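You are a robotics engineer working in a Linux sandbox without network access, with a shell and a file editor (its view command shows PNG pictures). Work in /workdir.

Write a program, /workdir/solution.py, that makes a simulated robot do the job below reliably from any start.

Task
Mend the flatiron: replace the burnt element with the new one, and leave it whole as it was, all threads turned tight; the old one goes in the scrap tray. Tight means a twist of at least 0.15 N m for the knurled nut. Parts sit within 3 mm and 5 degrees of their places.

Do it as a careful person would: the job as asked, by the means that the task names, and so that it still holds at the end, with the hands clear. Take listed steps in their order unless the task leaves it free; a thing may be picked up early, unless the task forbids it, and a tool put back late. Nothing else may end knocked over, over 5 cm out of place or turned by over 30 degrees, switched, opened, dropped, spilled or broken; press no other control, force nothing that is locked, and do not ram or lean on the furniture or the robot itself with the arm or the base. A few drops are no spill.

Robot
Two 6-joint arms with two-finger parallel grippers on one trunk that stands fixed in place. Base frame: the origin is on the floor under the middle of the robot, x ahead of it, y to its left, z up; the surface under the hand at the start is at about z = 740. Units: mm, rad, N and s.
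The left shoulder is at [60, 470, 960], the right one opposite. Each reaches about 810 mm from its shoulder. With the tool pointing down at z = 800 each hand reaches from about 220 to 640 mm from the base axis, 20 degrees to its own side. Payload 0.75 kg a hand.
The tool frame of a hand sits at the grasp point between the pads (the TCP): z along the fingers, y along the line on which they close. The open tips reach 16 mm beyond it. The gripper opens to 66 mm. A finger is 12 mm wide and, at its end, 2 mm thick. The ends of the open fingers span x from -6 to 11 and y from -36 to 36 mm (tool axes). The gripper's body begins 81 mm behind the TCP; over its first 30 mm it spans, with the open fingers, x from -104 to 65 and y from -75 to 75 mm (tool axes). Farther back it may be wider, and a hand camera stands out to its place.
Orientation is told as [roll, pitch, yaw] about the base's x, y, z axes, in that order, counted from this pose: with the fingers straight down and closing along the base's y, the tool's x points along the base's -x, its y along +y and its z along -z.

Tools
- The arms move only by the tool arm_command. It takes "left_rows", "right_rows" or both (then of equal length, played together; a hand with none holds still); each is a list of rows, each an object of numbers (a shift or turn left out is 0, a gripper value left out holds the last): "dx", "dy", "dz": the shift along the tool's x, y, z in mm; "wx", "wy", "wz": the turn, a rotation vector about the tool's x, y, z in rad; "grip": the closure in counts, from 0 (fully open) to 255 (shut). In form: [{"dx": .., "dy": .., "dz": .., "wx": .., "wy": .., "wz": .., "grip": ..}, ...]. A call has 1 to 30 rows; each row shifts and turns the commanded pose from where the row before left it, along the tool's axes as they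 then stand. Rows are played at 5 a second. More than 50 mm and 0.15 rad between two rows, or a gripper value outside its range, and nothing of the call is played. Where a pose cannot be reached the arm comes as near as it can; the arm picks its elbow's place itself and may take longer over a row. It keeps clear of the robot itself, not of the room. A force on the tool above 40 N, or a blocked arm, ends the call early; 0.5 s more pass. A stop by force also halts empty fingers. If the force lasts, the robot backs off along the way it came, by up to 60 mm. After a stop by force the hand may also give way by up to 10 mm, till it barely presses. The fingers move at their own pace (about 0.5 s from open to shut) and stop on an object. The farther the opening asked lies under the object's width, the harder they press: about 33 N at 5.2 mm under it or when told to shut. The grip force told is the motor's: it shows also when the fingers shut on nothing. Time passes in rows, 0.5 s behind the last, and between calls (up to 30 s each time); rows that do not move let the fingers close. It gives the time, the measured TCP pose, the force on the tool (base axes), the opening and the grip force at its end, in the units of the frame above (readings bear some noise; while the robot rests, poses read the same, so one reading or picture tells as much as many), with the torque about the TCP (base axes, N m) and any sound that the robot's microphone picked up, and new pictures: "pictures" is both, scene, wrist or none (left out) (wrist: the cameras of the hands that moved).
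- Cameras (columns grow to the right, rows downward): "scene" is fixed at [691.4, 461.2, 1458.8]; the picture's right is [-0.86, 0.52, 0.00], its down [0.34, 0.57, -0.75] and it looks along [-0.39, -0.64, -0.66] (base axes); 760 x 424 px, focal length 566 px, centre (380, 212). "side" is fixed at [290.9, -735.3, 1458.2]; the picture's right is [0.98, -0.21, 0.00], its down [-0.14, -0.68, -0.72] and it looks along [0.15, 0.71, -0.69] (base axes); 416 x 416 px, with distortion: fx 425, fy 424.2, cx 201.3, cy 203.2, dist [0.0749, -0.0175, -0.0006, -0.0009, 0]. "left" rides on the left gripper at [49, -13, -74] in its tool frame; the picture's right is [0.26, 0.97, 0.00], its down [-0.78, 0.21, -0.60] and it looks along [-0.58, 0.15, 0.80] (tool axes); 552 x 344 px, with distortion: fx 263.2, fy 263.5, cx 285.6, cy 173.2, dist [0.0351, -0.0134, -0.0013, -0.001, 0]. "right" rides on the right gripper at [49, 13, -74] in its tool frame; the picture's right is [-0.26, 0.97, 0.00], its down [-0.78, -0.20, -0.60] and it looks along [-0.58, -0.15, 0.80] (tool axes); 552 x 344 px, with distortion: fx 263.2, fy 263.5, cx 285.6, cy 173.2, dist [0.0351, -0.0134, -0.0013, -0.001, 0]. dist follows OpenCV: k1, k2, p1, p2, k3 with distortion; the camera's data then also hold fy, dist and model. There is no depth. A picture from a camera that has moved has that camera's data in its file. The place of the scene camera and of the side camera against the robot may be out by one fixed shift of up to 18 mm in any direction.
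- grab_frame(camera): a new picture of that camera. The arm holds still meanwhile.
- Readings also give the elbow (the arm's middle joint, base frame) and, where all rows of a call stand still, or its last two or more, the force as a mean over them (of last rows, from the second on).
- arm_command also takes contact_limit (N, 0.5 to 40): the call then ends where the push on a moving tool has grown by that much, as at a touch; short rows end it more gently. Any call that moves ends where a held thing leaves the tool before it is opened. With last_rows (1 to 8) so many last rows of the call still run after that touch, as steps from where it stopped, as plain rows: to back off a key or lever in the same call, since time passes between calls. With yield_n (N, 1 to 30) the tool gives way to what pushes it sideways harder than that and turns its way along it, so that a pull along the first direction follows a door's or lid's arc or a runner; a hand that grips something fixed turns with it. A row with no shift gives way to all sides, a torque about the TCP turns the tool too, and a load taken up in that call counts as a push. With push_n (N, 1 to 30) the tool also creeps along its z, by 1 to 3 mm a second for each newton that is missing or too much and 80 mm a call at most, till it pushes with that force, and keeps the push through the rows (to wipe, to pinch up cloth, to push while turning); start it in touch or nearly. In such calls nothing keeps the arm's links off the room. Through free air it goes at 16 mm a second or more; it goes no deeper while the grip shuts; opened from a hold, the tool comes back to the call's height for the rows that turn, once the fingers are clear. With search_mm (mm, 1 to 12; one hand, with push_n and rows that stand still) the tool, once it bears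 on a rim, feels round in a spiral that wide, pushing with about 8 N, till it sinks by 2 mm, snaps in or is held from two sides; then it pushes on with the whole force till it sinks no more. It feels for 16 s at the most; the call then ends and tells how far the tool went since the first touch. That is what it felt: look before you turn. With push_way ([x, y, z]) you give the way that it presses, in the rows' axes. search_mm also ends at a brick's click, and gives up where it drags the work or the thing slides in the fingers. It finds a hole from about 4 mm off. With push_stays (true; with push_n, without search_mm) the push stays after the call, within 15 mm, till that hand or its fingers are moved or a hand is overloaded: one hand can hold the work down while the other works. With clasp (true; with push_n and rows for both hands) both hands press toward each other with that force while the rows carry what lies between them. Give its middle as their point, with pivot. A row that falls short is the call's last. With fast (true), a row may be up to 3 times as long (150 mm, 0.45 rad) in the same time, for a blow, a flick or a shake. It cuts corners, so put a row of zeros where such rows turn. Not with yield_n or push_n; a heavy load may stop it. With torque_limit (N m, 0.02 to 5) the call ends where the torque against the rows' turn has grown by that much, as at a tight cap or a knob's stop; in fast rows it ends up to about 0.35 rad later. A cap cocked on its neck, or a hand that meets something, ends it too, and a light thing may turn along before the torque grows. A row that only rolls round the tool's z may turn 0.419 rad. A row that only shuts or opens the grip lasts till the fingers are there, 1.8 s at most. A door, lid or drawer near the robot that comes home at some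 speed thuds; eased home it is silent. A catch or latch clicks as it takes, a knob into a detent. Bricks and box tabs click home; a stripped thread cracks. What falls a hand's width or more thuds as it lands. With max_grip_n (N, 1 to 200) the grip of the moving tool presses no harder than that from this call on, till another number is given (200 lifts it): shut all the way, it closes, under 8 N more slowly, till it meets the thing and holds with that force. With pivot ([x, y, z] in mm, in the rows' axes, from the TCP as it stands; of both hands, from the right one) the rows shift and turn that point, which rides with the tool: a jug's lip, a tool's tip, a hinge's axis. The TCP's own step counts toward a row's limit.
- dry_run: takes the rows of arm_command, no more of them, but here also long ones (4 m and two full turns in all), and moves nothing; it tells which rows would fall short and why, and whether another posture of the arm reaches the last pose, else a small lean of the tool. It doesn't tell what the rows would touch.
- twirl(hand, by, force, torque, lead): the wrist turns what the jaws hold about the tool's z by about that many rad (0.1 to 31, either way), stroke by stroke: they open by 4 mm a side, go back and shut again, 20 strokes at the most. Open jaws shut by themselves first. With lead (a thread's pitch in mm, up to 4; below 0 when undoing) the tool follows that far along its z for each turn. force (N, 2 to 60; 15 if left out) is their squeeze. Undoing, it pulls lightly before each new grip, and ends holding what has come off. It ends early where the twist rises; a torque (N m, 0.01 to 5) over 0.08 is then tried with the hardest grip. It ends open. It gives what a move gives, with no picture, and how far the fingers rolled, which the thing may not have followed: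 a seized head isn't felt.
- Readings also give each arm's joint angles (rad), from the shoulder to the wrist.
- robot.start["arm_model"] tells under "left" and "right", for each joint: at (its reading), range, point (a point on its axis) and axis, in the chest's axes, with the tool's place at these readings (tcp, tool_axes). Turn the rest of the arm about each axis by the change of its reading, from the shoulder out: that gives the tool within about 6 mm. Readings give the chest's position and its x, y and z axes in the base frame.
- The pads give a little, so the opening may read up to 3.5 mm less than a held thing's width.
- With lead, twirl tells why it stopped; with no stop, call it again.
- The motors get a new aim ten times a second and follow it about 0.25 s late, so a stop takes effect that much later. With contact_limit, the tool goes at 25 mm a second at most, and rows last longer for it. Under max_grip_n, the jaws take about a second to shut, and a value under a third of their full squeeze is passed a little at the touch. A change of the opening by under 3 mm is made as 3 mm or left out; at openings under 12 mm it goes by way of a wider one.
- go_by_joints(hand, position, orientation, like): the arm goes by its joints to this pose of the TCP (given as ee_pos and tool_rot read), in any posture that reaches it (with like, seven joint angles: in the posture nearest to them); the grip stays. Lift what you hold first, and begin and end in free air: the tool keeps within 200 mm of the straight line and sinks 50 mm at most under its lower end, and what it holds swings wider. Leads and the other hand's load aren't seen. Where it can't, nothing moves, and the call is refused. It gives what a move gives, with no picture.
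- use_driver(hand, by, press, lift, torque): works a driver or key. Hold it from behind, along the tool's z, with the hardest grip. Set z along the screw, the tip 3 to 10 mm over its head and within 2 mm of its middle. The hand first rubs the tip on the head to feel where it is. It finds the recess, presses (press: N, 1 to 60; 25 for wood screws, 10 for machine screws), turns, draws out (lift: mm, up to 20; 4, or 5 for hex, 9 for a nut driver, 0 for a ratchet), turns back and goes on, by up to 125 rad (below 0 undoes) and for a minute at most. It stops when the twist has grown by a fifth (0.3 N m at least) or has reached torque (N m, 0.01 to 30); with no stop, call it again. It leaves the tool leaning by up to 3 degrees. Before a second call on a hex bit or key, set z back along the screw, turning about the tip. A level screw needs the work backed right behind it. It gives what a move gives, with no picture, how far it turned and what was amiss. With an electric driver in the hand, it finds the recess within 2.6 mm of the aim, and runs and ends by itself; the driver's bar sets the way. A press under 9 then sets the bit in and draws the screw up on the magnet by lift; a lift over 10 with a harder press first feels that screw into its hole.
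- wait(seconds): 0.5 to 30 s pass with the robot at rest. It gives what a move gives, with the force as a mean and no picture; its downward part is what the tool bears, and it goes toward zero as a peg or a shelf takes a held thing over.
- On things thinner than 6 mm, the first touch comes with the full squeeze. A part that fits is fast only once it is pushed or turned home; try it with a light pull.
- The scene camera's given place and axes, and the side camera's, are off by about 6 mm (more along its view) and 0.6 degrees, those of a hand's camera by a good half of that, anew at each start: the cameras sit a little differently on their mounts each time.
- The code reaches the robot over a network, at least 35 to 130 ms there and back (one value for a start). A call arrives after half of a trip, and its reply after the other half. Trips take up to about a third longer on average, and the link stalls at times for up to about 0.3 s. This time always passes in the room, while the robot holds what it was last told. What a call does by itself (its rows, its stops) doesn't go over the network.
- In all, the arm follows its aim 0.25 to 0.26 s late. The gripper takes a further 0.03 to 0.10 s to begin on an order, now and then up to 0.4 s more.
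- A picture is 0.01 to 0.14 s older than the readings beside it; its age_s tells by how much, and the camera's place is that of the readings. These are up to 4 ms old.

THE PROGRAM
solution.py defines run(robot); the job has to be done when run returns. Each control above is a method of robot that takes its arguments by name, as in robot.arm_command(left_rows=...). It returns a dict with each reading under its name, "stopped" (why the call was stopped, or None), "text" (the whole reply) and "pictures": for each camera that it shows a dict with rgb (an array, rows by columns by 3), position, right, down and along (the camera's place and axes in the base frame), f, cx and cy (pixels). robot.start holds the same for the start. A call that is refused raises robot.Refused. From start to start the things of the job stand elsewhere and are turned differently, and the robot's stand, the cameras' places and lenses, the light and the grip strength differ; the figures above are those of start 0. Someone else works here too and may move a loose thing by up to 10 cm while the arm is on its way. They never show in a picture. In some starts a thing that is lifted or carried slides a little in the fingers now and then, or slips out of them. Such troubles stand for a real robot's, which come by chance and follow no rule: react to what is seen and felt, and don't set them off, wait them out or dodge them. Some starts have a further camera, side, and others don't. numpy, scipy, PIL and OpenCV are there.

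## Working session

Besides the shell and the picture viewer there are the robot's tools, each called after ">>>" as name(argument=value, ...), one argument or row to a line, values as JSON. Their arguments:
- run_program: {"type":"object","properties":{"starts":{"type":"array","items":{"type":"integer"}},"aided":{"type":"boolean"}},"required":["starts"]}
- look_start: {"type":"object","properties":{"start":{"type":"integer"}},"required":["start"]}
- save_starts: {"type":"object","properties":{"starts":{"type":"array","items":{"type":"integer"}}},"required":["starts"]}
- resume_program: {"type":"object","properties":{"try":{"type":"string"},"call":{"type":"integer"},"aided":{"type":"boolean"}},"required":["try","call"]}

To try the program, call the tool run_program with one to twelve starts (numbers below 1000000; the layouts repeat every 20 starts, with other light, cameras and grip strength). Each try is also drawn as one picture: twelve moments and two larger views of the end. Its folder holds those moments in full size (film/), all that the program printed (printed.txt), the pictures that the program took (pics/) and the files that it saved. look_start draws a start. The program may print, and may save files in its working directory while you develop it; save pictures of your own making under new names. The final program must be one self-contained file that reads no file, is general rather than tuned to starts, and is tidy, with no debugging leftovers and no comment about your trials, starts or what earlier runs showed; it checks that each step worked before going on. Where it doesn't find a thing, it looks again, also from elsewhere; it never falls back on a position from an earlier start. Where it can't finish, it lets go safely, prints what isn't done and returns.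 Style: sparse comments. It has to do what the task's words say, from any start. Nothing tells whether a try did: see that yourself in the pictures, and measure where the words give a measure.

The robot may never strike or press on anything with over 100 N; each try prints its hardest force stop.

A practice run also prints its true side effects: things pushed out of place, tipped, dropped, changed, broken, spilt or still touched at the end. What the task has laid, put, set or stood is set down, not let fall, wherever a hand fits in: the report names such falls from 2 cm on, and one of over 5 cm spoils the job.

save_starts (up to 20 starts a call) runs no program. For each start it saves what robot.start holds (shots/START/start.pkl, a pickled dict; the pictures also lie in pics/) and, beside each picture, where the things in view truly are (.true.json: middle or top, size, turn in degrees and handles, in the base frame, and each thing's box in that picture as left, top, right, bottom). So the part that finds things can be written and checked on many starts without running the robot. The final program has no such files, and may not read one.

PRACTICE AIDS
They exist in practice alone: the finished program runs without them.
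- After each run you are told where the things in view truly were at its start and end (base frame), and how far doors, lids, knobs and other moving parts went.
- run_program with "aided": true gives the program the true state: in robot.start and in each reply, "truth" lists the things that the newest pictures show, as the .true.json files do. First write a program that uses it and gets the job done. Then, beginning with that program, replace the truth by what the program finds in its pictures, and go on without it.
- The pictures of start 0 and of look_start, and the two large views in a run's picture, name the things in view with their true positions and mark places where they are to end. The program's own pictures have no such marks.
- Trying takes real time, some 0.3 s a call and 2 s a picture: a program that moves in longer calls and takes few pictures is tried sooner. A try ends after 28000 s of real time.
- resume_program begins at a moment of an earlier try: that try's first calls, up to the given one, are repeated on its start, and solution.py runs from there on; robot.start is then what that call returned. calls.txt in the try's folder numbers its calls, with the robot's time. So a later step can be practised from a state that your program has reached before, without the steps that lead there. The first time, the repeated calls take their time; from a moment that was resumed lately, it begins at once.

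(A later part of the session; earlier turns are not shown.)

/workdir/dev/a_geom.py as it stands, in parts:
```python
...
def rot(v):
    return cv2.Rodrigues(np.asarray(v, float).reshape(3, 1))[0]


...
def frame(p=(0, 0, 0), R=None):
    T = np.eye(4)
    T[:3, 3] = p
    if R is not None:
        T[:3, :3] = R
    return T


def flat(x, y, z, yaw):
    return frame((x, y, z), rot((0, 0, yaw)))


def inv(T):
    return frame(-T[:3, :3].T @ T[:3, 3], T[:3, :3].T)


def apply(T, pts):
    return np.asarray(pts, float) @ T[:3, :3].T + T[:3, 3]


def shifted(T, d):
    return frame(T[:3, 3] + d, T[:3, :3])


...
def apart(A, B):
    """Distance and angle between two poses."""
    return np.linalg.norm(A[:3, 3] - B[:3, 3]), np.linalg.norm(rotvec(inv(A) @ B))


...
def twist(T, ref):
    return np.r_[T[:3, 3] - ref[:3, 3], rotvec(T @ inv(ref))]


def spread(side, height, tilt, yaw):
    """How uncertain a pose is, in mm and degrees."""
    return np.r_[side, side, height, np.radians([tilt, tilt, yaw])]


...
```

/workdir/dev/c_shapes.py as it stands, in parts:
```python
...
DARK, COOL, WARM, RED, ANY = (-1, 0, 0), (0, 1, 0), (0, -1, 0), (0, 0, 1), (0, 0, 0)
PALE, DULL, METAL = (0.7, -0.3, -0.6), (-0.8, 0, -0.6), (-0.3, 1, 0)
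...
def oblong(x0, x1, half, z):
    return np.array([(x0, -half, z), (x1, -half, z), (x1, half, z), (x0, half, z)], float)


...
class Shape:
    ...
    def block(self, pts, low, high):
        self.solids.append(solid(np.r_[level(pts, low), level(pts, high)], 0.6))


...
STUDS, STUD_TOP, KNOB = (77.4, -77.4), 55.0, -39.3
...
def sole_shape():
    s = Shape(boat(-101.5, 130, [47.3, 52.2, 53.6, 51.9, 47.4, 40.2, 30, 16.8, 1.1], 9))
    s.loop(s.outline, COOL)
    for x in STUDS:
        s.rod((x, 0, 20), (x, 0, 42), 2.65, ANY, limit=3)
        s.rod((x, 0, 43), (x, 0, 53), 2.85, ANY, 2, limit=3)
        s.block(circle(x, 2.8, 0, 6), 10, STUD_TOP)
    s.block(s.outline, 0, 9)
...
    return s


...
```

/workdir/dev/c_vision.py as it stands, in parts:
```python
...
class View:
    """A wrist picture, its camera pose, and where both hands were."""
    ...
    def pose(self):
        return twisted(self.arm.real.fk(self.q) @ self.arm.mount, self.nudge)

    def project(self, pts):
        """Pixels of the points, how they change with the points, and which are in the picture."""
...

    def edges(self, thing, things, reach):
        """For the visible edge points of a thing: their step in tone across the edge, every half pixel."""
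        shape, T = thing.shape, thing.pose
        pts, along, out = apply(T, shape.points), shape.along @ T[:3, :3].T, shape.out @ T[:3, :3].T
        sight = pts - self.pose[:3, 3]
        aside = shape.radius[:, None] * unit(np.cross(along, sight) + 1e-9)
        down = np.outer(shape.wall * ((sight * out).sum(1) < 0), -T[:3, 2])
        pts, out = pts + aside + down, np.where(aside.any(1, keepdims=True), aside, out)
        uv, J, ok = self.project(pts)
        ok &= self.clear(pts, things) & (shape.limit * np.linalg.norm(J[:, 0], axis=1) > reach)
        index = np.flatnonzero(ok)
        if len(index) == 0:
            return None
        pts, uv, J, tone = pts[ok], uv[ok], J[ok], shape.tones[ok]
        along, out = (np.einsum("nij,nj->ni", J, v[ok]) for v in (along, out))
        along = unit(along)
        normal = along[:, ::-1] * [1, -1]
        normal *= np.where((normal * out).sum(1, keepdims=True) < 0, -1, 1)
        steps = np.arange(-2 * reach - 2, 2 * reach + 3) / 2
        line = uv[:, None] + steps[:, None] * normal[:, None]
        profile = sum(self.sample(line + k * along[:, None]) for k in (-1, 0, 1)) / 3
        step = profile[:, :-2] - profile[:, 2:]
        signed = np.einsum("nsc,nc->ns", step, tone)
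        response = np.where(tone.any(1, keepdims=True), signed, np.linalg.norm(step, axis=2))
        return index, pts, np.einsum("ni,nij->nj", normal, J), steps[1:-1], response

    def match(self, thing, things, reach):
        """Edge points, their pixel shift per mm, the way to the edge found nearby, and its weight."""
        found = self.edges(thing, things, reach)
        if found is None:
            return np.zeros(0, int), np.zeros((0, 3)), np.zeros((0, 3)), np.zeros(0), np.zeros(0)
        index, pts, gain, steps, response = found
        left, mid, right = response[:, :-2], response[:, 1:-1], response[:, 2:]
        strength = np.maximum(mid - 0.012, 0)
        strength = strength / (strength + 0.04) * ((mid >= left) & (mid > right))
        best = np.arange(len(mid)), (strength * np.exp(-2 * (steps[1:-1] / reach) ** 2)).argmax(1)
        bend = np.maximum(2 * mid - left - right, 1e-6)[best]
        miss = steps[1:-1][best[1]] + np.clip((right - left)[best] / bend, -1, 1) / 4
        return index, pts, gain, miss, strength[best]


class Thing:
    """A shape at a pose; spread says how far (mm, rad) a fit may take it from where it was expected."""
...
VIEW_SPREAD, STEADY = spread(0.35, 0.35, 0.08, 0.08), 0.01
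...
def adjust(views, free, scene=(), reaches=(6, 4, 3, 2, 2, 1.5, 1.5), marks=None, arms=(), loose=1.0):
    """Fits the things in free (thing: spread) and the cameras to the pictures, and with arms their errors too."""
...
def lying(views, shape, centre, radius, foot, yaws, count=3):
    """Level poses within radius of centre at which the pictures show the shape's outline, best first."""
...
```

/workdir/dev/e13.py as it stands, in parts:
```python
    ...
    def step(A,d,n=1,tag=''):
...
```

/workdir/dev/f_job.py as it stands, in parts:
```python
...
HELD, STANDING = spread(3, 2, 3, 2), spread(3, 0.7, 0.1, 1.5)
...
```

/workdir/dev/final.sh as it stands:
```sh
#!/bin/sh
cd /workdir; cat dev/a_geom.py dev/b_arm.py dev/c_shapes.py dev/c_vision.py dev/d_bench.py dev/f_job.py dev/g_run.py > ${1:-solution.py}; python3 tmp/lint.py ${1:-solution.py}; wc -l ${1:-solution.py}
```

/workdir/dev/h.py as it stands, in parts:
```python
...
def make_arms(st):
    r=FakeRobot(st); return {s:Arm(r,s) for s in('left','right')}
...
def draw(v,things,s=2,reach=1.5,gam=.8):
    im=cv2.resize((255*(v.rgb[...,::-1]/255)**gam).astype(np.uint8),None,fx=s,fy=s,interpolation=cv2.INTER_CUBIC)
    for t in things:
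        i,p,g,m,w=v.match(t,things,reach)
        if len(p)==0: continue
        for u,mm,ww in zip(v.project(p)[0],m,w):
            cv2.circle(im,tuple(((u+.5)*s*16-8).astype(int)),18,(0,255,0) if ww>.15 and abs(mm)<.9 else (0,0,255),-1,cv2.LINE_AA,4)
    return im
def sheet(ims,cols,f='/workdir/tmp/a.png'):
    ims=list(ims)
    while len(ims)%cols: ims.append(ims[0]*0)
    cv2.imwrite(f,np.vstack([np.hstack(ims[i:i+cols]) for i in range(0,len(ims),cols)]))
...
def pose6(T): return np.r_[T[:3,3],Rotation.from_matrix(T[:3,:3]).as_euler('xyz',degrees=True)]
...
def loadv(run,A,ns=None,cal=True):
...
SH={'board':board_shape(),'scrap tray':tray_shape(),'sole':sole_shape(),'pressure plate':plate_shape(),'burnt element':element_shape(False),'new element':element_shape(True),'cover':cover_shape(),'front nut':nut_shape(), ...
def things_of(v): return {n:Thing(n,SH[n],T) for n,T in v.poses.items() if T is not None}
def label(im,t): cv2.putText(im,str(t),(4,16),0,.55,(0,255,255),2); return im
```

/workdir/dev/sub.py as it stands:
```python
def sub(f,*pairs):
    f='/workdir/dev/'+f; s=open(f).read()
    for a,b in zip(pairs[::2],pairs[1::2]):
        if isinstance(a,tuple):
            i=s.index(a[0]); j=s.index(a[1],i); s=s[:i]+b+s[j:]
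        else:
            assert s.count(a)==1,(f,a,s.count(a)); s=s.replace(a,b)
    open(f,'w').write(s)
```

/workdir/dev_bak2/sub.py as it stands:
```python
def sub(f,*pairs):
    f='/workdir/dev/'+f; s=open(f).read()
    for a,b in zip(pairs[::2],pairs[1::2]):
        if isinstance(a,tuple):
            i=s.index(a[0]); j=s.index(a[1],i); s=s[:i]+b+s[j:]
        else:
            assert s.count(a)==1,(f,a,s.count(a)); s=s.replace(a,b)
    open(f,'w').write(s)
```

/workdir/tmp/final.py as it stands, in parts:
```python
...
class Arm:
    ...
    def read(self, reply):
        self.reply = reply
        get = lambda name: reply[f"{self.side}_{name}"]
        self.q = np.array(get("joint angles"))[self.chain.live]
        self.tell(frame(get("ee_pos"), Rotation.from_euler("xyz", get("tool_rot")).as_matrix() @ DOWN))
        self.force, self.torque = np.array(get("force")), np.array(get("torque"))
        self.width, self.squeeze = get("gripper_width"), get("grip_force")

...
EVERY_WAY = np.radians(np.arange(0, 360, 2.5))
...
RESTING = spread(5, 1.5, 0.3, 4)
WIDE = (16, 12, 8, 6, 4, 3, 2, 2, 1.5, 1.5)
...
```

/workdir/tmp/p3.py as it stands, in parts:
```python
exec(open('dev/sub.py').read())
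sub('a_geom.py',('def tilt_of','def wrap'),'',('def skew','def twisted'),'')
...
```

View /workdir/tmp/a.png

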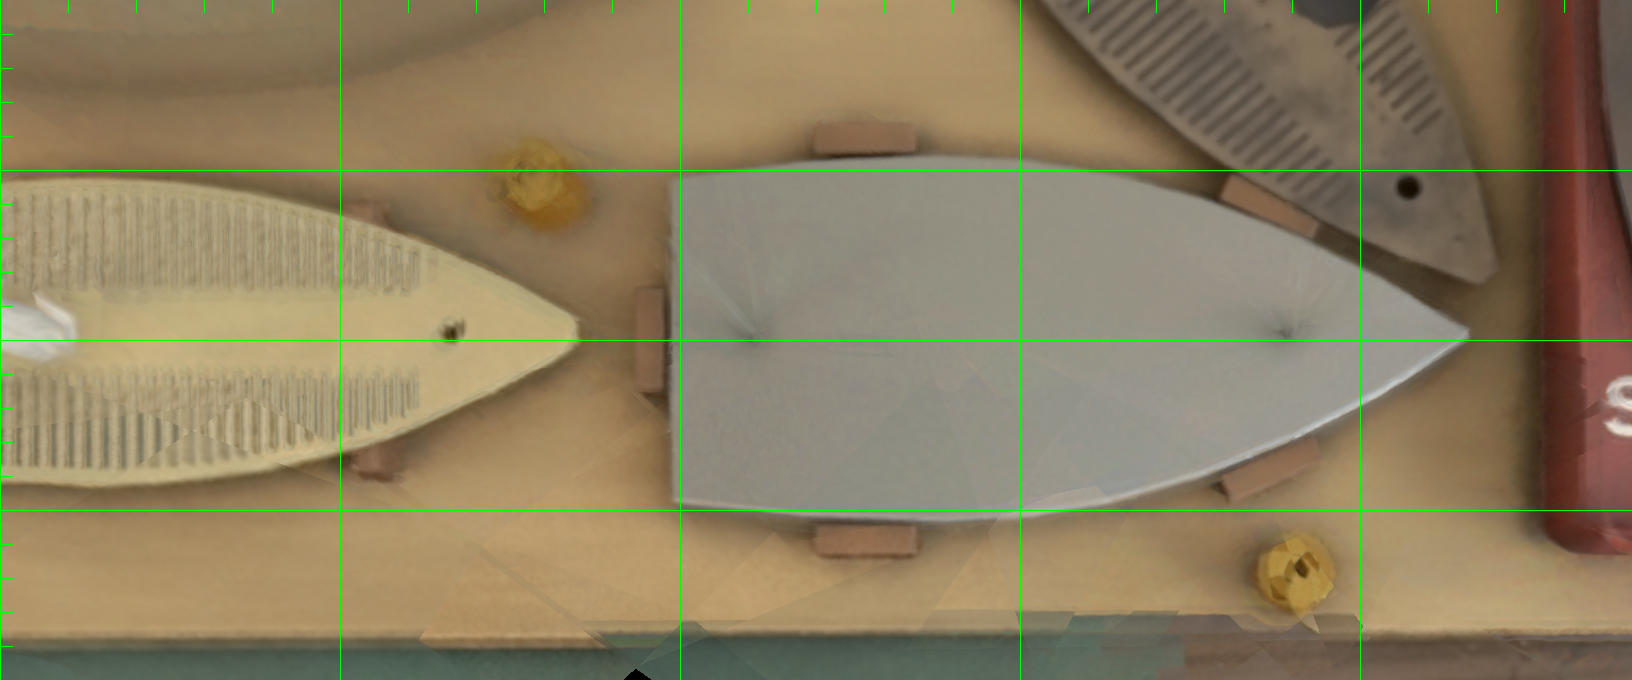

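```bash
cd /workdir; cat > tmp/p4.py <<'E'
exec(open('dev/sub.py').read())
sub('c_shapes.py','''    s.block(s.outline, 0, 9)
    return s
''','''    s.block(s.outline, 0, 9)
    for x, y, yaw in ((-45, 58, 0), (-45, -58, 0), (74, 38, -0.4), (74, -38, 0.4), (-107.5, 0, math.pi / 2)):
        s.block(apply(flat(x, y, 0, yaw), oblong(-14, 14, 3, 0)), 0, 7)  # the chocks round it
    return s
''')
E
python3 tmp/p4.py; cat > tmp/s5.py <<'E'
exec(open('/workdir/dev/h.py').read())
class J(Job):
    def __init__(s,S): s.S=S; s.board=S['board']
    scene=property(lambda s:[t for n,t in s.S.items() if n!='board'])
for run,ns,name in (('028_start305',(258,260,262,264,266,270,272,274),'burnt element'),('028_start256',(219,221,223,225,227,231,233,235),'pressure plate')):
    A=make_arms(int(run[-3:])); V=loadv(run,A,ns); S=things_of(V[0]); t=S[name]; others=[x for x in J(S).scene if x is not t]
    for sel in (slice(0,2),slice(0,5),slice(None)):
      for loose in (STEADY,1,3):
        for room in (spread(5,8,8,4),):
            tr=Thing(name,t.shape,t.pose); vs=V[sel]
            adjust(vs,{tr:room},others,WIDE[2:],loose=loose); nn=max(np.linalg.norm(v.nudge[:3]) for v in vs)
            for v in V: v.nudge=np.zeros(6)
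            per=[]
            for v in vs:
                _,p,g,m,w=v.match(tr,others+[tr],1.5); per.append(round(((w>.15)&(abs(m)<.9)).mean(),2) if len(p) else 0)
            print(name[:5],len(vs),loose,round(tr.score,2),tr.seen,pose6(tr.pose),round(nn,1),np.array(per))
E
OMP_NUM_THREADS=1 python3 tmp/s5.py
```

```text
burnt 2 0.01 0.5 676.0 [ 558.62  -86.23  751.67   -2.28   -0.39 -138.11] 0.0 [0.63 0.49]
burnt 2 1 0.51 676.0 [ 558.84  -86.06  751.62   -2.28   -0.49 -138.11] 0.2 [0.59 0.51]
burnt 2 3 0.59 675.0 [ 558.52  -86.06  753.05   -2.84   -1.14 -138.21] 0.6 [0.61 0.69]
burnt 5 0.01 0.48 1357.0 [ 558.25  -86.51  751.95   -2.64   -0.36 -137.91] 0.0 [0.53 0.45 0.56 0.43 0.5 ]
burnt 5 1 0.48 1357.0 [ 558.15  -86.57  752.17   -2.75   -0.44 -137.97] 0.1 [0.54 0.46 0.57 0.44 0.5 ]
burnt 5 3 0.52 1357.0 [ 558.35  -86.26  752.49   -2.9    -0.75 -138.01] 0.8 [0.64 0.56 0.54 0.45 0.51]
burnt 8 0.01 0.45 2028.0 [ 559.21  -85.77  749.7     0.04   -0.32 -137.61] 0.0 [0.42 0.47 0.43 0.4  0.56 0.42 0.47 0.44]
burnt 8 1 0.46 2030.0 [ 558.66  -85.72  750.42    0.1    -0.3  -137.65] 0.3 [0.43 0.41 0.45 0.41 0.52 0.39 0.43 0.44]
burnt 8 3 0.48 2040.0 [ 557.84  -85.62  751.45   -0.07   -0.38 -137.67] 1.0 [0.42 0.33 0.46 0.44 0.45 0.39 0.41 0.43]
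press 2 0.01 0.48 446.0 [ 510.74 -140.81  754.     -3.49    0.03 -138.62] 0.0 [0.45 0.51]
press 2 1 0.52 446.0 [ 510.4  -140.88  754.78   -3.62    0.   -138.53] 0.2 [0.45 0.53]
press 2 3 0.53 445.0 [ 509.85 -141.06  755.69   -3.82   -0.02 -138.53] 0.4 [0.46 0.49]
press 5 0.01 0.48 1172.0 [ 510.43 -140.91  754.07   -3.61    0.22 -138.64] 0.0 [0.42 0.52 0.4  0.52 0.54]
press 5 1 0.51 1172.0 [ 510.04 -140.94  755.02   -3.66    0.08 -138.63] 0.2 [0.45 0.52 0.41 0.51 0.55]
press 5 3 0.53 1169.0 [ 509.33 -141.07  756.43   -3.86    0.05 -138.54] 0.8 [0.47 0.39 0.4  0.51 0.46]
press 8 0.01 0.38 1865.0 [ 511.94 -139.79  751.77    0.61   -0.26 -138.29] 0.0 [0.36 0.3  0.4  0.35 0.38 0.44 0.47 0.35]
press 8 1 0.4 1866.0 [ 511.29 -139.69  752.8     0.42   -0.52 -138.37] 0.3 [0.37 0.32 0.43 0.37 0.44 0.38 0.47 0.35]
press 8 3 0.44 1868.0 [ 509.69 -139.9   754.85    0.11   -0.65 -138.29] 1.5 [0.32 0.16 0.37 0.41 0.26 0.19 0.48 0.25]
```

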